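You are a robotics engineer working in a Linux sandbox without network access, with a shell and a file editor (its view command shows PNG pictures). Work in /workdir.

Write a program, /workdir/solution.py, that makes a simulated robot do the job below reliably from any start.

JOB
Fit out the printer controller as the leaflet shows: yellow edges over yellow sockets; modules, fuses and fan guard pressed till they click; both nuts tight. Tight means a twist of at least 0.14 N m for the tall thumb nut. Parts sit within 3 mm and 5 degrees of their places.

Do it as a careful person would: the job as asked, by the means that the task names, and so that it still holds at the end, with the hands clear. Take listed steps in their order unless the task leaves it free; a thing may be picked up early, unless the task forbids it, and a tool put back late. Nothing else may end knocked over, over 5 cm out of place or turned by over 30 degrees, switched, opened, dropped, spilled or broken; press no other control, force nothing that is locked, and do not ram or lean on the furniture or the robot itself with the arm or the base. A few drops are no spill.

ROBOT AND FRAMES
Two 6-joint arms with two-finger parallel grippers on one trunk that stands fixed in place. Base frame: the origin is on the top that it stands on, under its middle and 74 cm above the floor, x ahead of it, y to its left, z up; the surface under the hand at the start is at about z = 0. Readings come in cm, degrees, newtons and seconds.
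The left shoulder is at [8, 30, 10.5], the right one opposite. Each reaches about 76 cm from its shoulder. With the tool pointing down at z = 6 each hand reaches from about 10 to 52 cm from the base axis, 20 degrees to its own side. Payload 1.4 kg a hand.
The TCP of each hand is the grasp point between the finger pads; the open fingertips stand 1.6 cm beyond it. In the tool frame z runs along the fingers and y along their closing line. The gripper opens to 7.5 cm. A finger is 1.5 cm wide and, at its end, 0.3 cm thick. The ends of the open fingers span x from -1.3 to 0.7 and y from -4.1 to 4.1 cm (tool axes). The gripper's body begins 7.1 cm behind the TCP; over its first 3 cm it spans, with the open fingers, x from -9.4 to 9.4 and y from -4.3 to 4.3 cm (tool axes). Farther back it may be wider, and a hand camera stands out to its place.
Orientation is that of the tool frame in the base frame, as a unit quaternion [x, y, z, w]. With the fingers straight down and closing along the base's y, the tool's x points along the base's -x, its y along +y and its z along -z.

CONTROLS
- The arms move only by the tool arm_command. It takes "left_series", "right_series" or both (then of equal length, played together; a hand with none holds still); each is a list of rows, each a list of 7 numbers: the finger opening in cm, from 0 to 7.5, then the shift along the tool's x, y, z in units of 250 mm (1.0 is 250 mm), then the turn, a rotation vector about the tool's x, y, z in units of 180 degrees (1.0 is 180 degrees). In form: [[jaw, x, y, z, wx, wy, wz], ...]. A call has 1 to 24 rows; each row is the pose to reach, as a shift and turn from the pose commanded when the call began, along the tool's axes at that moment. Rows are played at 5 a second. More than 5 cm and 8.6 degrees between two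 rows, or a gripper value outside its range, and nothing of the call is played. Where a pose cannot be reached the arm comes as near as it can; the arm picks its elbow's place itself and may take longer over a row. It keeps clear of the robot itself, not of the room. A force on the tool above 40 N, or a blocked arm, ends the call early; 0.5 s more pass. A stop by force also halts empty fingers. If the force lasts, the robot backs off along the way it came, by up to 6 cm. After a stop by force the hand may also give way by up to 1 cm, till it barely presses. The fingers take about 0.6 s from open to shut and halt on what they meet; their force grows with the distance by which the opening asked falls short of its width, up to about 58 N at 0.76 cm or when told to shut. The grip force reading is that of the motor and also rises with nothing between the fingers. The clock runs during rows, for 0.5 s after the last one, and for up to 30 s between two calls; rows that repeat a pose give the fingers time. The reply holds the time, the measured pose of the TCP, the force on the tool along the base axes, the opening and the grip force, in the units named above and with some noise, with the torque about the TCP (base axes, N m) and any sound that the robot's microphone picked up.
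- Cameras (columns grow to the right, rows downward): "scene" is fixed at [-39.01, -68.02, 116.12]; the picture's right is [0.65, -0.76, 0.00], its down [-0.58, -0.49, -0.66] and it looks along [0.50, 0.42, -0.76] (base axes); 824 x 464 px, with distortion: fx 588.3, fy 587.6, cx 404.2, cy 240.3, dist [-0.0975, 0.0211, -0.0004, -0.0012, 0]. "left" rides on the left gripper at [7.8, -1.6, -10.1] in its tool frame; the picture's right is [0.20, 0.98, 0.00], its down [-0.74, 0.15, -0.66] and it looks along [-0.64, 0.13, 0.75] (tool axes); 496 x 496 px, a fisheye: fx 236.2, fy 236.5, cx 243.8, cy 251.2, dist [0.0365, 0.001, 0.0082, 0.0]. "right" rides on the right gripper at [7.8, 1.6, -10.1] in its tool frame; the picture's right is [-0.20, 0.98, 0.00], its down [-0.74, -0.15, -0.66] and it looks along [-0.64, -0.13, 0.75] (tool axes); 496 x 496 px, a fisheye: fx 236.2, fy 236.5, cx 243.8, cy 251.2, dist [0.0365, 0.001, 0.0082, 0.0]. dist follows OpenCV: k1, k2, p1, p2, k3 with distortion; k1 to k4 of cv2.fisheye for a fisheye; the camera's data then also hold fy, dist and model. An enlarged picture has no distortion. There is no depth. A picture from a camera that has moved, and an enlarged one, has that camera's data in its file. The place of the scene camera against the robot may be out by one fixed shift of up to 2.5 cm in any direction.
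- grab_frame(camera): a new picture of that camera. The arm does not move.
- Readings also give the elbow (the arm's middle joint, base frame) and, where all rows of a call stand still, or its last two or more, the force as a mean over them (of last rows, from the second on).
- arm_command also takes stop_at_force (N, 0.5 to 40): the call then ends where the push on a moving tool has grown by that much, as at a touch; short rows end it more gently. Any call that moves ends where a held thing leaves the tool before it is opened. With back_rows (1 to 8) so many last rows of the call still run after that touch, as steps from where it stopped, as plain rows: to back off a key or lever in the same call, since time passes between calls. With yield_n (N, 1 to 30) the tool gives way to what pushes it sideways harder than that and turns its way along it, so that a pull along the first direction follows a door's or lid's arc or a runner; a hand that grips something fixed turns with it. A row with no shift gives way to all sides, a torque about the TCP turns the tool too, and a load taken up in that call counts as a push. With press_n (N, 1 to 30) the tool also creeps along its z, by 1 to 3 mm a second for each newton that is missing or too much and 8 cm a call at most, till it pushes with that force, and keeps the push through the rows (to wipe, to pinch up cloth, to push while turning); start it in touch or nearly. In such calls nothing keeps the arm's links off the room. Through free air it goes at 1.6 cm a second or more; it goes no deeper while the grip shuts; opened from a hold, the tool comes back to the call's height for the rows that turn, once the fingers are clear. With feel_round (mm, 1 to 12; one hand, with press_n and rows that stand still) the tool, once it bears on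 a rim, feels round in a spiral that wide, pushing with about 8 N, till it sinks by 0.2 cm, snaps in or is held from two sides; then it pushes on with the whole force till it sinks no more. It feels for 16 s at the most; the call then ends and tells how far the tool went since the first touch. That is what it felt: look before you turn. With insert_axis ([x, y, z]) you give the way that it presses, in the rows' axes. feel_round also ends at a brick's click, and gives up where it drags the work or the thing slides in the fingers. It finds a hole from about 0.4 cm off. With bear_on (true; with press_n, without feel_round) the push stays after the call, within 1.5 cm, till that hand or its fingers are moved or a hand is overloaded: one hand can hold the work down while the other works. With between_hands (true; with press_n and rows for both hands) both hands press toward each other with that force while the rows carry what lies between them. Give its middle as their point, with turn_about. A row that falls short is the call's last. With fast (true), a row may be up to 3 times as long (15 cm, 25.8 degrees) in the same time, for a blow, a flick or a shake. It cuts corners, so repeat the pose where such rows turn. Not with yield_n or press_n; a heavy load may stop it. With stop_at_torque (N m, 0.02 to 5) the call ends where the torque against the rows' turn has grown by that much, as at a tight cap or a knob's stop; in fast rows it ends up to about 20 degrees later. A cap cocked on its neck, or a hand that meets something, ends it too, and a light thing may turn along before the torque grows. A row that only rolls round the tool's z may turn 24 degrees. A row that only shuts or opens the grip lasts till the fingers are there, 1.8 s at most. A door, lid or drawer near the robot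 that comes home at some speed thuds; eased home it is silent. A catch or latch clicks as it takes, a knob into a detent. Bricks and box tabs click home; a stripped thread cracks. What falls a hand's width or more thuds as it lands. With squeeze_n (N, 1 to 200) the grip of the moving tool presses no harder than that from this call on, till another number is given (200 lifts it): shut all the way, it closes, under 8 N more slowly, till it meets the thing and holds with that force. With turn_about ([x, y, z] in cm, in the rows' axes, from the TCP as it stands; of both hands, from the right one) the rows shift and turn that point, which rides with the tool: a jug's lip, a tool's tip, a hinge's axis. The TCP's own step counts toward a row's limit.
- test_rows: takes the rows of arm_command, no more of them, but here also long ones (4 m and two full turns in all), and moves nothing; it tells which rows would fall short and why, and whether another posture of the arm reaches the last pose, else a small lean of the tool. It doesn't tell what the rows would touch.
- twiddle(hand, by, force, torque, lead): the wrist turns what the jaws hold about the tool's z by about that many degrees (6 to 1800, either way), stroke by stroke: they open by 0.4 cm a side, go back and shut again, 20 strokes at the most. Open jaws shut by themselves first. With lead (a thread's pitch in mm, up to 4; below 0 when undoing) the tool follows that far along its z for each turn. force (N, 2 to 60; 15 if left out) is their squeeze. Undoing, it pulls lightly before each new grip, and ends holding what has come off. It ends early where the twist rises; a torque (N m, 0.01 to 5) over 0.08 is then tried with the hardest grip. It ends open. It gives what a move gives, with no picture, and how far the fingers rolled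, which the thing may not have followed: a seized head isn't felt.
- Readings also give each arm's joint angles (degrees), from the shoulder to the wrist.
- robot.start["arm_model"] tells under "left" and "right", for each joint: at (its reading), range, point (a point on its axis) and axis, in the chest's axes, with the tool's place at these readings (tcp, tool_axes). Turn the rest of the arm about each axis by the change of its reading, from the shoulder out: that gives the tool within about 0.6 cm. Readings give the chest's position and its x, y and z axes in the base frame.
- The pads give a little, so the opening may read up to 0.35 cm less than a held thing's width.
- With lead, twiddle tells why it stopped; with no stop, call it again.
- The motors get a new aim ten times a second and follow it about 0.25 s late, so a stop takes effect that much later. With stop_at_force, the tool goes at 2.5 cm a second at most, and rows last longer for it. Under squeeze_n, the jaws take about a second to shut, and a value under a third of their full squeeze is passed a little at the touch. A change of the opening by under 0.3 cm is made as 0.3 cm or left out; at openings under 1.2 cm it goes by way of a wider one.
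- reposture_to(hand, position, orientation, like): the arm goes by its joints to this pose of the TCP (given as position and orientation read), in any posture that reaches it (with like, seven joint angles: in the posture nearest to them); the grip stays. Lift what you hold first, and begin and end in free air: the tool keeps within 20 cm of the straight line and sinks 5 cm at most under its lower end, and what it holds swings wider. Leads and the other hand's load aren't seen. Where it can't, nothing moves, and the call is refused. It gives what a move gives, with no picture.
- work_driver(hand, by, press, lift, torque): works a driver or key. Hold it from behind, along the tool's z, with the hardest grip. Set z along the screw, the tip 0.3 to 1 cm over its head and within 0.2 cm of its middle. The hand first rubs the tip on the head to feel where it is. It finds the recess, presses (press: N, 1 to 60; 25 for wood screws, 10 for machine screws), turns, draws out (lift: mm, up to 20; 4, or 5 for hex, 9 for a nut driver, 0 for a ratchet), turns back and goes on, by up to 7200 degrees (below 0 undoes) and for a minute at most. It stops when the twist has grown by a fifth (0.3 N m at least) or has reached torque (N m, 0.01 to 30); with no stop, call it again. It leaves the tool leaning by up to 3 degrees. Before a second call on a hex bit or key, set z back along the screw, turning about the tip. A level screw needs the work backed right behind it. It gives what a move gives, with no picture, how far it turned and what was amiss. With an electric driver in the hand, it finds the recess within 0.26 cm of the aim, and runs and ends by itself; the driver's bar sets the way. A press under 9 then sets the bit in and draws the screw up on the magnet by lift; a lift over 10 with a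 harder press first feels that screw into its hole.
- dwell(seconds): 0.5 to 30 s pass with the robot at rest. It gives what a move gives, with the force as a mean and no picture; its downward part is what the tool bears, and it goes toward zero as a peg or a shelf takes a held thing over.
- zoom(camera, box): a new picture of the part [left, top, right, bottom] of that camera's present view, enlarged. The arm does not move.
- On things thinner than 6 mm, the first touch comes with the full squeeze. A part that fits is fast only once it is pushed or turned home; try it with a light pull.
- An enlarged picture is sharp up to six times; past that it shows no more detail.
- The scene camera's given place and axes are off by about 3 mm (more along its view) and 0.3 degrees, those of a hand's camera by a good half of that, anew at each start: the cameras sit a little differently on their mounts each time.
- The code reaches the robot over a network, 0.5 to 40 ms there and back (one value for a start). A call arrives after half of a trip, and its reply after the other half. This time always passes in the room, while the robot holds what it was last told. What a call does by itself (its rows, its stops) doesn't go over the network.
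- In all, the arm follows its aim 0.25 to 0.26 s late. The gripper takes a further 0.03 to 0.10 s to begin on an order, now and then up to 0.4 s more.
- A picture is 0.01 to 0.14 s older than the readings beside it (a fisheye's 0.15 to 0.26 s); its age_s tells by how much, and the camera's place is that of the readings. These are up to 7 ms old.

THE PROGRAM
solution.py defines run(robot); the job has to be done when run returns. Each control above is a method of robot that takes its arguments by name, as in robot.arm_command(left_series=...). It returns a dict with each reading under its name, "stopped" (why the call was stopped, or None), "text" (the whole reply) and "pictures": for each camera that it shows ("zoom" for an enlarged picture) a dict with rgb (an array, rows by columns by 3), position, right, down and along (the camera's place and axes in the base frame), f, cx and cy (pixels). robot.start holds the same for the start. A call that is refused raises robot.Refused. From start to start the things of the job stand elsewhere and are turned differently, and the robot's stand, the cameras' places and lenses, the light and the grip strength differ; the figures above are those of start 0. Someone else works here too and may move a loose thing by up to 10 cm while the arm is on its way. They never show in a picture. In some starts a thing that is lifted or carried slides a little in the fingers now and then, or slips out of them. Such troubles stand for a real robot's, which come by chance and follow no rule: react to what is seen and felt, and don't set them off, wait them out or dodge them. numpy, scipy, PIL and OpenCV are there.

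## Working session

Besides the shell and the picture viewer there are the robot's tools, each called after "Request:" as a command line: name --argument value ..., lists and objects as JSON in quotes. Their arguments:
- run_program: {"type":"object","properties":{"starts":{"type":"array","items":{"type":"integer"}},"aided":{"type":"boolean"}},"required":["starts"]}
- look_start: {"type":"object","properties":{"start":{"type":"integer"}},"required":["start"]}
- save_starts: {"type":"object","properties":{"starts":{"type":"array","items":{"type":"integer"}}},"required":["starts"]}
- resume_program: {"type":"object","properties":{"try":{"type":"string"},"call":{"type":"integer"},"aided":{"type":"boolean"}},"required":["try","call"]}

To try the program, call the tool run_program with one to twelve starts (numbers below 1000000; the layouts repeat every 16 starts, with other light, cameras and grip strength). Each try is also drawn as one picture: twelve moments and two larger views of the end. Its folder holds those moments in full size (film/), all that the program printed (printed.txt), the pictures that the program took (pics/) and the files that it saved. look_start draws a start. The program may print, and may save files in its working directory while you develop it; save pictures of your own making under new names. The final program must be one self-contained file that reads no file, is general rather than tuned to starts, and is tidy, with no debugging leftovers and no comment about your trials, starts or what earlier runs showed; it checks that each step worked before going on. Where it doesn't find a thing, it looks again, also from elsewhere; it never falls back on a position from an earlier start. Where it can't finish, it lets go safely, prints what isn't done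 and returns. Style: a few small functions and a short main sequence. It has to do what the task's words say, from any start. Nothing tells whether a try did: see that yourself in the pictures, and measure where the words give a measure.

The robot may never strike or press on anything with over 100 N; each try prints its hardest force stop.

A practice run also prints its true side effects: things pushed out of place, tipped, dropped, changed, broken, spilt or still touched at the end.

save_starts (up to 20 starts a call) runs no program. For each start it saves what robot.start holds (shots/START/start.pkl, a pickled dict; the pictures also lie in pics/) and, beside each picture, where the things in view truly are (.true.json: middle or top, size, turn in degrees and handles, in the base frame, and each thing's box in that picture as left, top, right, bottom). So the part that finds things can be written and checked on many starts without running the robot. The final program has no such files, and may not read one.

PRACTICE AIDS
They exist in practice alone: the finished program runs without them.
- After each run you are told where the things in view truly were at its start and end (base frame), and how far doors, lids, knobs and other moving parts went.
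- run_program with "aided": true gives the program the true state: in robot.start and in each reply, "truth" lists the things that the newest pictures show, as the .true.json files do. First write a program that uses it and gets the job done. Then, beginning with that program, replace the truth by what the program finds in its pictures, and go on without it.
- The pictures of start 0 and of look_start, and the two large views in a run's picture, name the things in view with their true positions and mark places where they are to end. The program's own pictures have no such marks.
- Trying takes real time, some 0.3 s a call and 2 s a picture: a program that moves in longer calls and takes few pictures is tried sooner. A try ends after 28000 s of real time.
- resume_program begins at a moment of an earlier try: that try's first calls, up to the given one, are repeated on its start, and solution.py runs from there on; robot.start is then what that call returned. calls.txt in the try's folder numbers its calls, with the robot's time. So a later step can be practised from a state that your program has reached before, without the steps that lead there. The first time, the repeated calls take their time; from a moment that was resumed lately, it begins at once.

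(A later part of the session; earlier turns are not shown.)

```bash
cd /workdir; dev/lg 040_start326 640 712 2 150; dev/lg 040_start326 713 826 'inspect [lr]|= identify|= strays|chart_anew|SETBACK' 110 | paste -sd' '
```

```text
640 r 15 j2.86 g2.88 f0 p [21.62 -4.51 12.32] F [0 -3 -1]
642 = identify (green fuse, [23.57 -4.37 .08 z(-.99 -.14 .04)])
643 r 14 j3.30 g3.28 f0 p [21.56 -6.14 10.43] F [-1 -2 0]
644 r 13 j3.30 g3.28 f0 p [23.09 -3.62 4.74] F [0 0 1]
644 take_hold right green fuse [23.57 -4.37 .08 z(-.99 -.14 .04)] [.9 2.8] True
646 r 6 j3.30 g3.28 f0 p [23.42 -4.06 3.45] F [-1 1 1]
648 r 7 j3.30 g3.28 f0 p [23.31 -4. 1.81] F [0 -1 2]
649 r 5 press_n 1 j3.30 g3.28 f0 p [23.28 -4.01 1.77] F [0 -2 3]
650 r 2 j.00 g1.78 f55 p [23.35 -4.11 1.79] F [2 2 4]
651 r 2 j.00 g1.78 f55 p [23.35 -4.11 1.79] F [2 1 4]
652 r 7 j.00 g1.78 f55 p [23.48 -4.23 5.29] F [0 1 -1]
653 hand_over right (-3.60, -5.60, 1.53)
654 r 15 j.00 g1.78 f55 p [38.69 -2.72 14.54] F [-1 -1 0]
656 l 16 j1.90 g1.91 f0 p [33.68 .6 16.01] F [0 0 0]
656 take_hold left green fuse [39.22 -2.35 13.01 z(-.80 .40 .45)] [-.2 .65]
658 l 6 j1.90 g1.91 f0 p [35.86 -.4 15.42] F [0 0 1]
660 l 7 j1.90 g1.91 f0 p [37.24 -1.31 14.58] F [0 2 0]
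661 l 6 j1.90 g1.91 f0 p [37.21 -1.21 14.58] F [1 -1 0]
662 l 2 j.00 g.42 f55 p [37.19 -1.26 14.64] F [-1 1 -1]
663 l 2 j.00 g.42 f55 p [37.18 -1.26 14.64] F [0 0 0]
664 r 2 j2.88 g2.88 f0 p [38.78 -2.64 14.54] F [-3 -1 -1]
665 r 7 j2.88 g2.88 f0 p [38.63 -6.19 17.93] F [1 0 -1]
666 r 16 j2.88 g2.88 f0 p [26.49 -39.73 21.96] F [1 0 0]
667 l 14 j.00 g.42 f55 p [34.89 8.37 12.4] F [-2 2 -1]
668 l 14 j.00 g.42 f55 p [30.66 13.99 6.58] F [0 -1 1]
668 post_watcher
669 r 19 j2.88 g2.88 f0 p [19.7 .61 18.64] F [1 0 1]
671 miss [-.13 .19 2.51] [1.8 -.9 .8] v2 held [.04 -.05 2.56 z(.03 .02 -1.00)]
672 l 7 j.00 g.42 f55 p [30.33 13.97 4.69] F [0 -1 4]
673 l 6 j.00 g.42 f55 p [30.5 14.27 4.84] F [2 -2 0]
674 l 6 j.00 g.42 f55 p [30.44 14.1 4.84] F [1 -2 0]
676 miss [.01 .04 .8] [.2 1.3 -.1] v2 held [.07 -.00 2.50 z(.03 -.01 -1.00)]
676 press_home
677 l 6 press_n 4 j.00 g.42 f55 p [30.43 14.14 4.57] F [0 -2 6]
679 miss [.02 0. .56] [.4 1.1 -.2] v2 held [.04 -.02 2.56 z(.04 -.00 -1.00)]
680 l 6 press_n 15, feel_round 2 j.00 g.42 f55 p [30.46 14.26 3.99] F [-1 -1 5] the left tool went since the first touch [-.02, .01, -.6] | heard snap
681 l 8 press_n 7 j.00 g.42 f55 p [30.47 14.28 3.98] F [-1 -2 5]
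683 miss [-.08 -1.29 -1.68] [27. 1.5 -1.] v2 held [1.24 .00 4.23 z(.49 .00 -.87)]
683 = press_home False
684 l 7 j.00 g.42 f55 p [30.43 14.31 7.04] F [0 0 0] heard pop
686 SETBACK a part is out of sight
686 take_stock
687 l 2 j.00 g.42 f55 p [30.45 14.3 7.05] F [0 0 -2]
688 r 19 j2.88 g2.88 f0 p [26.77 -39.76 22.66] F [0 1 -1]
689 l 18 j.00 g.42 f55 p [28.87 15.17 11.46] F [2 0 1]
690 l 17 j.00 g.42 f55 p [30.35 17.4 6.82] F [-1 0 0]
690 post_watcher
691 r 19 j2.88 g2.88 f0 p [22.22 5.5 12.53] F [-1 -1 0]
693 SETBACK a part is out of sight
693 take_stock
694 l 2 j.00 g.42 f55 p [30.33 17.36 6.83] F [0 0 1]
695 l 8 j.00 g.42 f55 p [30.21 17.26 7.08] F [-1 0 1]
695 post_watcher
696 r 8 j2.88 g2.88 f0 p [23.42 10.59 12.3] F [0 -2 -1]
698 SETBACK a part is out of sight
698 take_stock
699 l 2 j.00 g.42 f55 p [30.21 17.26 7.07] F [-1 -1 0]
699 lay_down left
700 r 20 j2.88 g2.88 f0 p [26.3 -40. 22.46] F [1 0 1]
701 l 14 j.00 g.42 f55 p [24.81 -1.07 5.06] F [1 0 0]
702 l 14 press_n 1.5 j.00 g.42 f55 p [24.8 -1.1 3.33] F [0 0 1]
703 l 2 j.82 g.84 f0 p [24.78 -1.07 3.25] F [-2 2 1]
704 l 2 j1.94 g1.93 f0 p [24.81 -1.02 3.13] F [-2 1 1]
705 l 7 j1.94 g1.93 f0 p [25.88 .18 5.69] F [0 -1 -1]
705 inspect right green fuse [22.92 -3.42 .6]
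706 l 19 j1.94 g1.93 f0 p [27.08 39.75 21.93] F [0 -1 1]
707 r 16 j2.88 g2.88 f0 p [24.68 -3.61 12.58] F [-1 -2 -2]
709 = identify (None, None)
709 strays green fuse
710 r 15 j2.88 g2.88 f0 p [26.33 -39.65 22.45] F [0 -1 2]
711 l 12 j1.94 g1.93 f0 p [32.99 19.38 15.63] F [0 0 1]
713 = strays () 716 = strays () 716 inspect right green fuse [25.5 -.5 .6] 720 = identify (None, None) 720 inspect right green fuse [22. -61.5 .6] 724 = identify (None, None) 724 inspect right green fuse [27. -61.25 .6] 727 = identify (None, None) 727 inspect left green fuse [19.25 59.75 .6] 730 = identify (None, None) 730 chart_anew 760 = strays () 763 = strays () 763 inspect right green fuse [25.5 -.25 .6] 768 = identify (None, None) 768 inspect left green fuse [28. 47. .6] 771 = identify (None, None) 771 inspect left green fuse [20.5 2. .6] 776 = identify (None, None) 776 chart_anew 802 = strays () 805 = strays () 805 inspect left green fuse [25.25 0. .6] 808 = identify (None, None) 808 inspect right green fuse [27. -53.5 .6] 811 = identify (None, None) 811 inspect left green fuse [26.5 2. .6] 814 = identify (None, None) 814 inspect left green fuse [21. 2. .6] 817 = identify (None, None) 817 inspect left green fuse [1. 26.75 .6] 817 SETBACK nowhere to look from 817 inspect right green fuse [31.5 -63. .6] 820 = identify (None, None) 820 inspect left green fuse [18.75 59.75 .6] 823 = identify (None, None)
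```

```bash
cd /workdir; ls; wc -l src/*; cat src/k_finding.py
```

```text
dev
pics
runs
shots
solution.py
src
src_026
start0
    91 src/a_geometry.py
   132 src/b_solids.py
    91 src/c_models.py
   263 src/d_vision.py
    61 src/e_kinds.py
    47 src/f_chain.py
   259 src/g_arm.py
   133 src/h_chart.py
   130 src/i_bench.py
   141 src/j_survey.py
   161 src/k_finding.py
   205 src/l_grasps.py
   201 src/m_handling.py
   241 src/n_fitting.py
    55 src/o_main.py
  2211 total
# ---------------------------------------------------------------- finding a part

SURE, LIKELY, SEEN = 0.42, 0.3, 0.25  # shares of a part's edges that show: beyond doubt, enough to name it, enough to follow it
STRAY_CELL = 0.1


def middle(kind, frame):
    return moved(frame, kind.shape.centre)


def look_at(bench, arm, point, nearest):
    """Brings a camera near a point, somewhat aslant and from a new side, and takes what it shows into the chart."""
    if abs(point[1] - arm.other.tool[1, 3]) < 45:
        bench.park(arm.other)
    tools = bench.viewpoints(arm, point, (nearest, 48), count=8000)
    rays = (tools @ arm.mount)[:, :3, 3] - point
    stale = sum(np.maximum(30 - angle_between(rays, ray), 0) / 7 for spot, ray in bench.looks if length(spot - point) < 3)
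    bench.go_to_best(arm, tools, bench.effort(arm, tools) + (length(rays) / 17) ** 3 + abs(angle_between(rays, Z) - 25) / 8 + stale)
    bench.looks.append((point, moved(arm.tool, arm.mount[:3, 3]) - point))
    bench.chart.add(bench_view(bench, arm))


def grounded(bench, kind, eye, frame):
    """A pose slid along the line of sight till the part rests on what is under it."""
    centre, lowest = middle(kind, frame), moved(frame, kind.shape.corners)[:, 2].min()
    rise = np.clip(lowest, -0.1, bench.chart.ground(centre, kind.shape.radius) + 0.1) - lowest
    return pose((centre - eye) * rise / (centre - eye)[2]) @ frame


def lookalikes(kind):
    return [other for other in KINDS if other is kind or any({kind, other} <= group for group in ALIKE)]


def is_loose(bench, kind, eye, frame):
    """Whether a part could be lying like this, and isn't one of those that have been fitted."""
    centre = middle(kind, frame)
    offsets = [middle(other, bench.board @ pose(place)) - centre for other, place in bench.fitted if other in lookalikes(kind)]
    return (apart(frame, grounded(bench, kind, eye, frame))[0] < 0.07 * length(centre - eye)
            and all(length(offset) > 1.8 or length(np.cross(offset, unit(centre - eye))) > 0.8 for offset in offsets))


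def shows_its_colour(view, kind, frame):
    odds = dict(zip(np.array(COLOURS)[np.unique(kind.shape.colours)], colour_odds(view, kind.shape, frame)))
    telling = odds.get(next(iter(kind.looks)))
    return telling is None or telling.sum() > 0.7 * max(len(telling), 12)


def identify(bench, arm, kind, point):
    """The kind of the part at a point, which is thought to be of the kind given, and its pose; or None, None."""
    view, best = arm.close_view(point, 1.2 * kind.shape.radius + 2), (0, None, None)
    for other in lookalikes(kind):
        centre = point + (other.lying_height - 0.6) * Z
        seen = search(view, other.shape, centre, other.symmetries, 0.8 + 0.15 * other.shape.radius, True)
        worth, odds = merit(view, other.shape, seen), np.concatenate(colour_odds(view, other.shape, seen.frame)).mean()
        odds += 0.4 * (other is FAN and worth > 0.5)  # the ground shows between its blades
        if (worth > (LIKELY if other.shape.radius < 2.5 else SURE) and odds > 0.2 and shows_its_colour(view, other, seen.frame)
                and is_loose(bench, other, view.eye, seen.frame)):
            likes = grounded(bench, other, view.eye, seen.frame) @ other.likenesses
            best = max(best, (worth * odds * other.shape.radius, other, likes[likes[:, 2, 2].argmax()]), key=lambda entry: entry[0])
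    return best[1:]


def inspect(bench, arm, kind, point):
    """Looks for a part about a point; gives its pose, or None. What else is found there is noted."""
    look_at(bench, arm, point, 30 if kind is LID else 20)
    nearby = [spot for spot in bench.chart.spots(kind) if length(spot[:2] - point[:2]) < 2 + 0.3 * kind.shape.radius]
    point = min(nearby, key=lambda spot: length(spot - point), default=point)
    found, frame = identify(bench, arm, kind, point)
    bench.note(point if found is None else middle(found, frame) - (found.lying_height - 0.6) * Z, found)
    return frame if found is kind else None


def unexplained(view, shape, frame, kind):
    """Points just over the board's shape where a picture shows a kind's colours though it shouldn't, the largest patch
    first. The board's lettering, which is thin and bright, and the lid's open hood are left out."""
    eye, points = moved(inverse(frame), view.eye), moved(pose(2 * Z) @ turn(Z, 30), grid(round(26 / STRAY_CELL), STRAY_CELL))
    depths, colours = (values.reshape(*points.shape[:2], 1) for values in shape.cast(eye, (points - eye).reshape(-1, 3)))
    hits = eye + np.minimum(depths, 9) * (points - eye)
    expected = cv2.dilate((colours == np.arange(len(COLOURS))).astype(np.uint8), np.ones((5, 5)))
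    rgb = view.sample(view.pixels(moved(frame, points)), 1)
    alike = likeness(cv2.morphologyEx(rgb, cv2.MORPH_OPEN, np.ones((5, 5))), RANGES)
    own = [colour for colour in np.unique(kind.shape.colours) if COLOURS[colour] not in ("light", "hole")]
    odd = ((expected * alike).max(-1) < 0.15) & (alike[..., own].max(-1) > 0.6)
    odd &= (abs(hits) < (6.7, 10.3, LID_REST + 4)).all(-1) & view.shows(moved(frame, points), 6)
    odd = cv2.morphologyEx(odd.astype(np.uint8), cv2.MORPH_OPEN, np.ones((3, 3)))
    count, labels = cv2.connectedComponents(cv2.dilate(odd, np.ones((5, 5))))
    patches = sorted((hits[labels * odd == label] for label in range(1, count)), key=len, reverse=True)
    return [moved(frame, patch.mean(0) + 0.65 * unit(eye - patch.mean(0))) for patch in patches if len(patch) * STRAY_CELL ** 2 > 0.7]


def strays(bench, kind):
    """Looks for a part that may have fallen onto the board."""
    shape, centre = board_shape(bench), moved(bench.board, 2 * Z)
    arm = bench.nearest(centre)
    try:
        look_at(bench, arm, centre, 24)
    except NoWay:
        return []
    view = arm.close_view(centre, 14)
    return unexplained(view, shape, track(view, shape, [bench.board], 1.0, leeway=(0.5, 1)).frame, kind)


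def leads(bench, kind):
    """Points to look at, each chosen when the last has failed: where a kind was seen, then the board if it is gone from
    there, then likely spots that haven't been looked at; then the like on a new chart."""
    def noted():
        return [point for point, found in bench.notes[::-1] if found is kind]

    for count in range(3):
        if count:
            chart_anew(bench)
        if count or noted():
            yield from noted()[:1]
            for _ in range(2):
                yield from strays(bench, kind)[:2]
        for _ in range(9):
            spots = [spot for spot in bench.chart.spots(kind) if all(length(spot[:2] - point[:2]) > 2.2 for point, _ in bench.notes)]
            yield from (noted() + spots)[:1]


def find(bench, kind):
    """A loose part's pose, and the arm that saw it."""
    for point in leads(bench, kind):
        arm = bench.nearest(point)
        bench.note(point, None)
        with contextlib.suppress(NoWay):
            frame = inspect(bench, arm, kind, point)
            if frame is not None:
                return arm, frame
    raise DeadEnd("a part isn't to be found")


def tilted(kind, frame, axis, step, count):
    """A pose, and the same turned about its middle by up to so many steps either way."""
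    return turn(axis, step * np.array(sorted(range(-count, count + 1), key=abs)), middle(kind, frame)) @ frame


def follow(view, kind, guesses, spread, lying=False):
    """A part's pose near the first of some guesses."""
    shape, guess = kind.shape, guesses[0]

    def oddness(frame):
        return lying * shape.tilt(frame) + min(apart(like(kind, frame, guess), guess)[1], 50)

    seen = track(view, shape, guesses, spread, tries=3)
    if lying and shape.tilt(seen.frame) > 8:
        seen = ranked(view, shape, [seen, track(view, shape, [shape.laid_level(seen.frame)], 0.8)], oddness)[0]
    if seen.share < SURE * kind.clarity:
        seen = ranked(view, shape, [seen, search(view, shape, middle(kind, guess), kind.symmetries, spread, lying)], oddness)[0]
    if kind.ways_round == 1:
        turned = fit(view, shape, seen.frame @ turn(Z, 180, shape.centre * (0, 1, 0)), 0.1)
        seen = turned if turned.share > seen.share + 0.06 else seen
    if seen.share < SEEN * kind.clarity or seen.share < SURE and colour_match(view, shape, seen.frame) < 0.005:
        raise Setback("a part is out of sight")
    return like(kind, seen.frame, guess)


def like(kind, frame, guess):
    """Of the poses in which a part looks the same as in one, the nearest to a guess."""
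    likes = frame @ kind.likenesses
    return likes[apart(likes, guess)[1].argmin()]
```

```bash
cd /workdir; cat src/n_fitting.py
```

```text
# ---------------------------------------------------------------- fitting a part

TIGHT, STROKE = 0.21, 190  # the twist that a nut is given (N m); the degrees of a full stroke at it


class Fitting:
    """One arm fits its load to a goal on the board, and the other watches from the side. Poses that are sighted are
    in the fitting arm's own reckoning."""

    def __init__(self, bench, arm, goal):
        self.bench, self.arm, self.kind, self.watching = bench, arm, arm.load, False
        self.place, self.goal, self.part = inverse(bench.board) @ goal, goal, arm.part
        self.allowance = np.zeros(3)  # for the way that the part drifts as it is let down

    @property
    def shift(self):
        return (inverse(self.goal) @ self.part)[:3, 3]

    @property
    def miss(self):
        """How far the part is beside its goal and above it, and by how many degrees it is turned from it."""
        turned = angle_between(self.part[:3, 2], self.goal[:3, 2]) if self.kind is NUT else apart(self.part, self.goal)[1]
        return length(self.shift[:2]), self.shift[2], turned

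    def post_watcher(self):
        bench, arm, watcher = self.bench, self.arm, self.arm.other
        entering = self.goal @ pose(self.kind.entry * Z)
        centre, tool = middle(self.kind, entering), entering @ inverse(arm.held) if arm.load else arm.tool
        tools = bench.viewpoints(watcher, centre, np.add((19, 36), self.kind.shape.radius), 1.0, 8000)
        tools = tools[bench.gaps(watcher, watcher.solve(tools), arm.solids()) > 4.5]
        rays = (tools @ watcher.mount)[:, :3, 3] - centre
        costs = bench.effort(watcher, tools) / 2 + length(rays) / 4 + abs(angle_between(rays, (tool @ arm.mount)[:3, 3] - centre) - 85) / 7
        faces = 1 / self.kind.shape.sizes
        costs -= 8 * abs(unit(rays) @ entering[:3, :3]) @ unit(faces)
        best = np.argsort(costs)[:80]
        obstacles = Shape(placed(tool, arm.hand_solids(arm.gap)) + arm.link_solids(arm.motors) + placed(bench.board, board_shape(bench).solids), 99)
        hidden = np.array([hidden_share(obstacles, centre + ray, self.kind, entering) for ray in rays[best]])
        with contextlib.suppress(NoWay):
            bench.go_to_best(watcher, tools[best], costs[best] + 20 * hidden)
            self.watching = True

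    def goal_view(self, arm, part):
        """A close picture of the goal, and where it shows the board."""
        kind, shape, radius = self.kind, board_shape(self.bench), self.kind.shape.radius + 1.8
        view = arm.close_view((middle(kind, part) + self.goal[:3, 3] + kind.entry * Z) / 2, radius)
        beside = view.behind(kind.shape, part)
        seen = track(beside, shape, [self.bench.board], 0.7, self.place[:3, 3] + 0.6 * Z, radius, (0.5, 0.4))
        return view, weightiest([seen, fit(beside, shape, seen.frame, 0.6, (0.5, 0.4))])

    def goal_views(self, part):
        """Close pictures from both hands, made to agree on the board's pose; and that pose. The lid hides most of the
        board from the hand that holds it, so there they are made to agree on the lid, and place the board together."""
        shape, (view, board) = board_shape(self.bench), self.goal_view(self.arm, part)
        side, board_too = self.goal_view(self.arm.other, part) if self.watching else (None, Sighting(None))
        views = [view, side] if board_too.share > SEEN else [view]
        if views[1:] and self.kind is LID:
            lid, lid_too = (lid_in(each, part) for each in views)
            side.camera = lid @ inverse(lid_too) @ side.camera
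            board = weightiest(fit(side.behind(LID.shape, lid), shape, start, 0.4, (0.4, 1), [view.behind(LID.shape, lid)])
                               for start in (board.frame, lid @ inverse(lid_too) @ board_too.frame))
        elif board.share < SEEN:
            raise Setback("a part's place can't be made out")
        elif views[1:]:
            side.camera = board.frame @ inverse(board_too.frame) @ side.camera
        return [each.behind(shape, board.frame @ pose(-0.03 * Z)) for each in views], board.frame

    def sight(self):
        """Finds the part and its goal in close pictures, and gives those."""
        arm, kind = self.arm, self.kind
        part = arm.part if arm.load else self.part
        views, board = self.goal_views(part)
        guesses = tilted(kind, part, arm.tool[:3, 1], 12, 2)
        seen = midway(kind, guesses, views, arm.tool) if arm.load and arm.gap < THIN else triangulated(kind, guesses, views)
        if seen.share < SEEN * kind.clarity:
            raise Setback("a part is out of sight")
        part = like(kind, seen.frame, part)
        self.goal, self.part, arm.held = board @ self.place, part, inverse(arm.tool) @ part
        return views

    def check_way_round(self, views):
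        if self.kind.ways_round == 1:
            turned = self.part @ turn(Z, 180, self.kind.shape.centre * (0, 1, 0))
            if sum(colour_match(view, self.kind.shape, turned) - colour_match(view, self.kind.shape, self.part) for view in views) > 0.007:
                self.arm.held = inverse(self.arm.tool) @ turned
                raise Setback("its yellow edge is on the wrong side")

    def over(self, height):
        """The tool's pose that has the part over its goal. On its way down a nut keeps off the lid's wall."""
        outward = unit((self.goal - self.bench.board)[:3, 3] * (1, 1, 0)) * (self.kind is NUT and self.miss[1] > self.kind.entry + 0.8)
        return pose(0.5 * outward) @ self.goal @ pose(self.allowance + height * Z) @ inverse(self.arm.held)

    def line_up(self):
        """Brings the part to just over its place."""
        for count in range(10):
            self.check_way_round(self.sight())
            beside, (_, above, turned) = length((self.shift - self.allowance)[:2]), self.miss
            if turned > 25:
                raise Setback("the part has turned in the fingers")
            if beside < 0.08 + 0.015 * count and above < self.kind.entry + 0.55 and turned < 1.5 + 0.3 * count:
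                return
            self.arm.settle(self.over(self.kind.entry + 0.3), 0.07, 3, self.arm.held[:3, 3])
        raise Setback("it can't be brought over its place")

    def press_home(self):
        """Lets the part down into its place and, if it has gone in there, presses it home. Gives whether it is home."""
        arm, clicks, down = self.arm, self.kind.clicks, -self.goal[:3, 2]
        arm.clicked = False
        arm.press(down, 4, 6 if self.kind.entry < 1 else 12)
        self.sight()
        if self.miss[0] > 0.24:
            self.allowance[:2] = np.clip(self.allowance - 0.6 * self.shift, -0.25, 0.25)[:2]
            return False
        if self.miss[1] > self.kind.seating:
            arm.press(down, 15 if clicks else 8, feel_round=2)
        for force in (16, 28):
            if clicks and not arm.clicked:
                arm.press(down, force)
        arm.press(down, 7 if arm.clicked else 1, 8)
        self.sight()
        return self.miss[0] < 0.24 and (arm.clicked if clicks else self.miss[1] < self.kind.seating)

    def arc(self, tool):
        """Postures that take the hand from a pose clockwise round the nut, as far as the wrist can roll."""
        postures = self.arm.solve(turn(-Z, np.arange(0, STROKE, 5), self.goal[:3, 3]) @ tool)
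        return postures[np.minimum.accumulate(self.arm.chain.slack(postures)) > 2]

    def stroke(self, postures):
        """Turns the nut between the fingers, with a light push. Gives whether its twist stops it almost at once."""
        arm, start = self.arm, self.arm.tool
        try:
            arm.play(arm.steps([arm.motors, *postures[1:]]), press_n=3, stop_at_torque=TIGHT)
        except Stopped as stop:
            if "torque" in str(stop):
                return apart(start, arm.tool)[1] < 35
            raise
        arm.press(-Z, 1, 4)
        return False

    def tighten(self):
        """Turns a nut that is on its thread stroke by stroke. Gives whether two strokes running have found it tight."""
        arm, roll, stops = self.arm, self.arm.chain.roll, 0
        tools = self.goal @ pose(0.3 * Z) @ turns(72) @ top_grasps(NUT).frames[0]
        start = tools[np.nanargmin(abs(roll(arm.solve(tools)) + 100))]
        ring, way_back = self.arc(start), self.arc(pose(0.45 * Z) @ start)[::-1]
        for _ in range(760 // len(ring)):
            arm.grip(NUT.top[1] + 1.3)
            if moved(arm.tool, TIP * Z)[2] > self.goal[2, 3] + NUT.shape.sizes[2] + NUT.entry:
                self.bench.travel(arm, pose(2.5 * Z) @ start)
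                arm.settle(pose(1.8 * Z) @ start)
                arm.settle(start, 0.2, 2)
            else:
                arm.play(arm.steps([arm.motors, *way_back[roll(way_back) < roll(arm.motors)], ring[0]]))
            arm.grip(0)
            if abs(arm.gap - NUT.top[1]) > 0.4:
                return False
            stops = stops + 1 if self.stroke(ring) else 0
            if stops == 2:
                return True
        return False

    def screw_down(self):
        """Starts the nut that is held on its thread, and turns it till it is tight and down."""
        bench, arm = self.bench, self.arm
        bench.park(arm.other)
        arm.load = None
        with contextlib.suppress(Setback):
            self.stroke(self.arc(arm.tool))
        for _ in range(4):
            tight, self.part = False, self.goal
            with contextlib.suppress(Setback):
                bench.park(arm.other)
                tight = self.tighten()
            self.release()
            if tight and self.miss[1] < 0.17:
                return
        raise DeadEnd("a nut doesn't come tight")

    def release(self):
        """Lets go, and makes sure that the part stays."""
        bench, arm, kind = self.bench, self.arm, self.kind
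        let_go(arm, 0.25)
        arm.back_off(3)
        bench.note(middle(kind, self.part) - (kind.lying_height - 0.6) * Z, kind)
        left = self.part
        for anew in (kind is NUT, True):
            self.part = left
            with contextlib.suppress(Setback):
                if anew:
                    self.post_watcher()
                self.sight()
                limits = (0.3, 0.3, 9) if kind.clicks else (0.25, kind.seating if kind is NUT else 0.25, 5)
                if (np.array(self.miss) < limits).all() and (arm.clicked or not kind.clicks):
                    return bench.forget(middle(kind, left))
        raise Setback("it hasn't stayed in its place")

    def carry_out(self):
        bench, arm, kind = self.bench, self.arm, self.kind
        bench.make_room(arm, self.goal @ inverse(arm.held))
        bench.travel(arm, self.over(kind.entry + 1.8))
        self.post_watcher()
        for _ in range(4):
            self.line_up()
            if self.press_home():
                return self.screw_down() if kind is NUT else self.release()
            arm.slide(pose((kind.entry + 1.0 - self.miss[1]) * Z) @ arm.tool)
        raise Setback("it doesn't go in")


def lid_in(view, guess):
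    """The lid's pose in a picture. It is fitted from several starts, as one slot can be taken for the next."""
    rough = track(view, LID.shape, [guess], 0.8, leeway=(0.3, 5)).frame
    shifts = [step * way for step in (-0.5, 0.5) for way in (rough[:3, 1], unit(middle(LID, rough) - view.eye))]
    return weightiest(fit(view, LID.shape, start, 0.2, (0.5, 5)) for start in (guess, rough, *pose(np.array(shifts)) @ rough)).frame


def slid(kind, frame, eye, point, normal):
    """A pose slid along the line of sight till the part's middle lies in a plane."""
    ray = unit(middle(kind, frame) - eye)
    return pose(ray * ((point - middle(kind, frame)) @ normal) * (ray @ normal) / ((ray @ normal) ** 2 + 1e-3)) @ frame


def triangulated(kind, guesses, views):
    """A part's sighting in all views together. It is fitted from the first guess, and from what each view shows, at the
    distance that the other shows."""
    sightings = [fit(views[0], kind.shape, guesses[0], 0.12, (0.2, 3), views[1:])]
    if sightings[0].share < SURE or views[1:]:
        shown = [(track(view, kind.shape, guesses, 0.8, leeway=(0.3, 5)).frame, view.eye) for view in views]
        for (frame, eye), (other_frame, other_eye) in zip(shown, shown[::-1]):
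            ray, crossing = unit(middle(kind, frame) - eye), unit(middle(kind, other_frame) - other_eye)
            start = slid(kind, frame, eye, middle(kind, other_frame), unit(ray - crossing * (ray @ crossing)))
            sightings.append(fit(views[0], kind.shape, start, 0.1, (0.3, 3), views[1:]))
    return weightiest(sightings)


def midway(kind, guesses, views, tool):
    """The like for a thin part. The hand that holds it sees little but its edge, so it is kept midway between the fingers."""
    starts = [slid(kind, track(view, kind.shape, guesses, 0.8, leeway=(0.3, 5)).frame, view.eye, tool[:3, 3], tool[:3, 1]) for view in views[1:]]
    leeway = np.where(np.arange(3) == kind.shape.sizes.argmin(), [[0.002], [3]], [[0.2], [0.1]])
    kept = weightiest(fit(views[0], kind.shape, tool @ squared(kind, inverse(tool) @ start), 0.12, leeway, views[1:]) for start in (guesses[0], *starts))
    free = fit(views[0], kind.shape, kept.frame, 0.05, (0.2, 3), views[1:])
    return weightiest([kept, free]) if apart(free.frame, kept.frame)[0] < 0.11 else kept
```

```bash
cd /workdir; cat src/m_handling.py src/o_main.py
```

```text
# ---------------------------------------------------------------- picking up, passing on and laying down

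def squared(kind, held):
    """How a part sits between the fingers once they have turned it square and pushed it to their middle."""
    closing = held[1, :3]
    face = np.eye(3)[abs(closing).argmax()] * np.sign(closing)
    face = held[:3, :3] @ (unit(closing * (1, 1, 0)) if kind is NUT and not face[2] else face)
    centre = middle(kind, held)
    return pose(-centre[1] * Y) @ turn_onto(face, Y, centre) @ held


def let_go(arm, spare=SPARE):
    arm.load = None
    arm.grip(arm.gap + 0.3 + 2 * spare)


def look_in_hand(bench, arm):
    """Finds out how the load sits between the fingers, if need be before another background. What is edge-on between
    them can't be judged from there, and what can't be seen is taken to be as it was."""
    kind = arm.load
    for _ in range(3 * (arm.gap > THIN)):
        view = arm.close_view(middle(kind, arm.part), 1.2 * kind.shape.radius + 0.6)
        try:
            arm.held = inverse(arm.tool) @ follow(view, kind, tilted(kind, arm.part, arm.tool[:3, 1], 14, 2), 0.7)
            return
        except Setback:
            tools = bench.viewpoints(arm, (arm.tool[:3, 3] + arm.chain.points[0] + 25 * X) * (0.5, 0.5, 0), (24, 36))
            with contextlib.suppress(NoWay):
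                bench.go_to_best(arm, tools, abs(bench.effort(arm, tools) - 1.5))


def close_in(arm, kind, frame, aim, locate):
    """Brings the open fingers about a part, looking at it on the way. Aim gives the tool's pose for the part's, and
    locate gives the part's pose from a picture and a guess."""
    for back in (1.8, 1.8, 1.8, 0):
        view = arm.close_view(middle(kind, frame), 1.2 * kind.shape.radius + 1.5)
        before, frame = frame, locate(view, frame)
        if apart(before, frame)[1] > 35:
            raise Setback("a part lies otherwise than it seemed")
        tool = aim(frame)
        if length((moved(inverse(tool), moved(arm.tool, TIP * Z)))[:2]) < 0.25 and apart(arm.tool, tool)[0] < 2.4 or not back:
            break
        arm.slide(tool @ pose(-back * Z))
    arm.settle(tool, 0.12, 2)
    if apart(arm.tool, tool)[0] > 1.5:
        raise Setback("the hand can't get to a part")
    return frame


def take_hold(arm, kind, frame, widths, aim, locate, flat=False):
    """Closes in on a part and shuts the fingers on it, to a gap between two widths. About a flat part they first feel for
    the ground; else they try a little further where they shut on nothing, and less far where they meet too much.
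    Where that fails, the hand is open and drawn back."""
    opening = arm.opening
    try:
        frame = close_in(arm, kind, frame, aim, locate)
        tool, ahead = aim(frame), unit(middle(kind, frame) - (arm.tool @ arm.mount)[:3, 3]) + arm.tool[:3, 2]
        if flat:
            arm.press(-Z, 1, 5)
        arm.grip(0)
        for _ in range(0 if flat else 2):
            if not EMPTY < arm.gap < widths[1]:
                frame, tool = pose(ahead * (0.2 if arm.gap < widths[1] else -0.13)) @ np.array([frame, tool])
                arm.grip(opening)
                arm.settle(tool, 0.12, 2)
                arm.grip(0)
        if not max(widths[0], EMPTY) < arm.gap < widths[1]:
            raise Setback("the fingers didn't meet a part")
    except Setback:
        arm.grip(opening)
        arm.back_off(4)
        raise
    arm.load, arm.held, arm.goes = kind, squared(kind, inverse(arm.tool) @ frame), 0


def pick_up(bench, kind, options):
    """Finds a part and lifts it with the arm and grasp that serve best. That grasp then counts as a little worse, and
    as missed till the part is off the ground."""
    arm, frame = find(bench, kind)
    choices = [(each, picking_grasps(bench, each, kind, frame, options[each] + shifting_grasps(bench, kind, frame))) for each in bench.arms]
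    arm, grasps = min(choices, key=lambda choice: choice[1].costs.min(initial=np.inf) - 0.5 * (choice[0] is arm))
    if not len(grasps.costs):
        raise Setback("a part lies out of reach")
    grasp = grasps[:1]
    options[arm] = options[arm].plus(3.0 * (apart(options[arm].frames, grasp.frames[0])[1] < 15))
    lean = angle_between(picking_poses(kind, frame, grasp)[0][0, :3, 2], -Z)

    def aim(seen):
        return picking_pose(bench, kind, seen, grasp, max(lean, 30))[0]

    def locate(view, guess):
        return grounded(bench, kind, view.eye, follow(view, kind, tilted(kind, guess, Z, 12, 1), 1.5, True))

    bench.misses.append(aim(frame))
    bench.make_room(arm, aim(frame))
    arm.opening = min(grasp.widths[0] + 2 * SPARE, WIDEST)
    bench.travel(arm, aim(frame) @ pose(-3 * Z))
    flat = kind.shape.sizes.min() < THIN and middle(kind, frame)[2] < 1.2 and np.ptp(moved(frame, kind.shape.corners)[:, 2]) < 1
    take_hold(arm, kind, frame, grasp.widths[0] + (-1 if flat else -0.7, 0.9), aim, locate, flat)
    bench.chart.clear(middle(kind, arm.part), kind.shape.radius + 1.2)
    bench.forget(middle(kind, arm.part))
    arm.back_off(3.5)
    bench.misses.pop()
    return arm


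def meeting_places(bench, giver, takes, count=8000):
    """Poses of a held part in mid-air, with the number of a grasp for the other hand, the handiest first."""
    taker = giver.other
    frames = pose(bench.random.uniform((16, -24, 9), (44, 24, 20), (count, 3)), Rotation.random(count, rng=bench.random).as_matrix())
    frames = frames[giver.slack(frames @ inverse(giver.held)) > 8]
    gives, tools = frames @ inverse(giver.held), frames[:, None] @ takes.frames
    slack = np.minimum(taker.slack(tools), taker.slack(tools @ pose(-5 * Z)))
    slack = np.minimum(slack, np.minimum(giver.slack(gives), giver.slack(gives @ pose(-5 * Z)))[:, None])
    over_board = np.maximum(16 - length(frames[:, :2, 3] - bench.board[:2, 3]), 0)
    costs = takes.costs + barred(slack > 7) + 30 / np.maximum(slack, 1) + (frames[:, 2, 3] / 5 + over_board / 5 + bench.effort(giver, gives) / 2)[:, None]
    for number, k in zip(*np.unravel_index(np.argsort(costs, axis=None)[: min(np.isfinite(costs).sum(), 150)], costs.shape)):
        giving, taking = giver.solve(gives[number]), taker.solve(tools[number, k] @ pose(np.outer((0, -5), Z)))
        fixed = bench.fixtures(CRUISE - 1)
        if (bench.gaps(giver, giving, fixed + taker.link_solids(taking[0])) > 1 and not bench.folded(giver, giving)
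                and bench.gaps(taker, taking, fixed + giver.link_solids(giving), 3).min() > 1 and not bench.folded(taker, taking).any()):
            yield frames[number], k


def hand_over(bench, giver, place):
    """Passes the load to the other hand, in a grasp to fit it with; False where there is none."""
    kind, taker = giver.load, giver.other
    takes = fitting_grasps(bench, taker, kind, place)
    takes = takes.plus(passing_costs(giver, kind, inverse(giver.held), giver.gap + 0.15, takes) + bench.random.uniform(0, 0.5, len(takes.costs)))[:8]
    frame, k = next(meeting_places(bench, giver, takes), (None, None))
    if frame is None:
        return False

    def locate(view, guess):
        """The giver knows better how the part is turned, and about as well how far away it is."""
        seen = follow(view, kind, tilted(kind, guess, giver.tool[:3, 1], 12, 1), 1.2)
        ray, shift = unit(middle(kind, seen) - view.eye), middle(kind, seen) - middle(kind, giver.part)
        attitude = between(giver.part, seen, 0.3 if apart(giver.part, seen)[1] < 35 else 1)
        return pose(middle(kind, seen) - middle(kind, attitude) + ray * (0.1 - 0.5 * shift @ ray)) @ attitude

    bench.make_room(giver, frame @ inverse(giver.held))
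    bench.travel(giver, frame @ inverse(giver.held))
    look_in_hand(bench, giver)
    taker.opening = takes.widths[k] + 2 * SPARE
    bench.travel(taker, giver.part @ takes.frames[k] @ pose(-4.5 * Z))
    take_hold(taker, kind, giver.part, takes.widths[k] + (-0.7, 0.15), lambda seen: seen @ takes.frames[k], locate)
    let_go(giver, 0.4)
    giver.back_off(5)
    return True


def laying_places(bench, arm, options, count=900):
    """Poses on open ground in which an arm can lay its load, and what they cost; the handiest to pick it from first."""
    kind, room = arm.load, bench.chart.room()
    points = bench.random.uniform((14, -52, 0), (47, 52, 0), (20 * count, 3))
    points = points[np.argsort(-np.minimum(bench.chart.at(room, points), kind.shape.radius + 3), kind="stable")[:count]]
    level = inverse(frame_along(np.array([X, Y, Z, -X, -Y, -Z]), (0.6, 0.5, 0.4)))
    attitude = level[(level @ inverse(arm.held))[:, 2, 2].argmin()]
    frames = pose(points) @ turn(Z, bench.random.uniform(0, 360, count)) @ attitude @ pose(-kind.shape.centre)
    frames = pose(-moved(frames, kind.shape.corners)[..., 2].min(-1)[:, None] * Z) @ frames
    frames = frames[np.isfinite(strain(bench, arm, frames @ inverse(arm.held)))]
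    tools, centres, further = frames @ inverse(arm.held), middle(kind, frames), []
    for each in bench.arms:
        grasps = options[each][angle_between((attitude @ options[each].frames)[:, :3, 2], -Z) < STEEPEST][:24]
        further.append((grasps.costs + picking_costs(bench, each, kind, frames, grasps)).min(-1, initial=2 * SHIFTING))
    costs = (strain(bench, arm, tools) + bench.effort(arm, tools) / 3 + length(centres - 25 * X) / 10
             + 3 * np.maximum(kind.shape.radius + 3 - bench.chart.at(room, centres), 0)
             + barred((bench.gaps(arm, arm.solve(tools), bench.fixtures(-1.5)) > 0.5) & ~bench.folded(arm, arm.solve(tools))))
    order = np.argsort(costs + np.min(further, 0))[: np.isfinite(costs).sum()]
    return frames[order], costs[order]


def lay_down(bench, arm, options):
    """Lays the load where it can be picked better. The fingers open by degrees, so that it doesn't roll."""
    kind, (frames, costs) = arm.load, laying_places(bench, arm, options)
    if not len(frames):
        raise Setback("there is nowhere to lay a part")
    picking = [min(picking_grasps(bench, each, kind, frame, options[each]).costs.min(initial=2 * SHIFTING) for each in bench.arms) for frame in frames[:12]]
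    tool = frames[np.argmin(costs[:12] + picking)] @ inverse(arm.held)
    bench.make_room(arm, tool)
    bench.travel(arm, pose(1.8 * Z) @ tool)
    arm.press(-Z, 1.5, 14)
    bench.note(np.r_[middle(kind, arm.part)[:2], 0.6], kind)
    let_go(arm, 0.05)
    let_go(arm, 0.4)
    arm.back_off(3)


def fetch(bench, kind, place, options):
    """Ends with an arm that holds a part so that it can fit it; gives that arm and the pose for the part. A hold that
    has failed three times is given up for a new one."""
    for _ in range(7):
        arm = next((arm for arm in bench.arms if arm.load), None) or pick_up(bench, kind, options)
        look_in_hand(bench, arm)
        arm.goes = (arm.goes + 1) % 4
        costs, goals = fitting_costs(bench, arm, kind, place, gathered([(inverse(arm.held), arm.gap + 0.15, 0)]))
        if arm.goes and np.isfinite(costs[0]):
            return arm, goals[0]
        if not (arm.goes and hand_over(bench, arm, place)):
            lay_down(bench, arm, options)
    raise Setback("a part can't be taken the right way")
# ---------------------------------------------------------------- the job

SETBACKS = (Setback, ValueError, IndexError)  # the latter are reckonings that have nothing to go on


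def take_stock(bench):
    """A part that has slipped out is to be looked for under the hand that had it, and no empty hand stays shut."""
    for arm in bench.arms:
        if arm.load:
            try:
                arm.grip(0)
            except Setback:
                bench.note(np.r_[middle(arm.load, arm.part)[:2], 0.6], arm.load)
                arm.load = None
        if not arm.load and not arm.opening:
            let_go(arm)


def persist(bench, action, tries):
    """Does something, and takes it up again after each setback."""
    for _ in range(tries - 1):
        try:
            return action()
        except SETBACKS:
            take_stock(bench)
    return action()


def do_step(bench, kind, place):
    options = {arm: useful_grasps(bench, arm, kind, place) for arm in bench.arms}
    persist(bench, lambda: Fitting(bench, *fetch(bench, kind, place, options)).carry_out(), 20)
    bench.fitted.append((kind, place))
    bench.chart.mark(board_shape(bench), bench.board, bench.leaflet)


def clear_hands(bench):
    """Lays down what is still held, and takes both hands away from the work."""
    take_stock(bench)
    for arm in bench.arms:
        with contextlib.suppress(*SETBACKS):
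            if arm.load:
                persist(bench, lambda: arm.load and lay_down(bench, arm, {each: top_grasps(arm.load) for each in bench.arms}), 3)
            persist(bench, lambda: bench.park(arm), 3)


def run(robot):
    bench = Bench(robot)
    try:
        first_look(bench, robot.start["pictures"])
        persist(bench, lambda: get_bearings(bench), 3)
        for kind, place in STEPS:
            do_step(bench, kind, place)
    except (*SETBACKS, DeadEnd) as trouble:
        print(f"Stopped, as {trouble}. Not fitted:", ", ".join(kind.name for kind, _ in STEPS[len(bench.fitted):]))
    clear_hands(bench)
```

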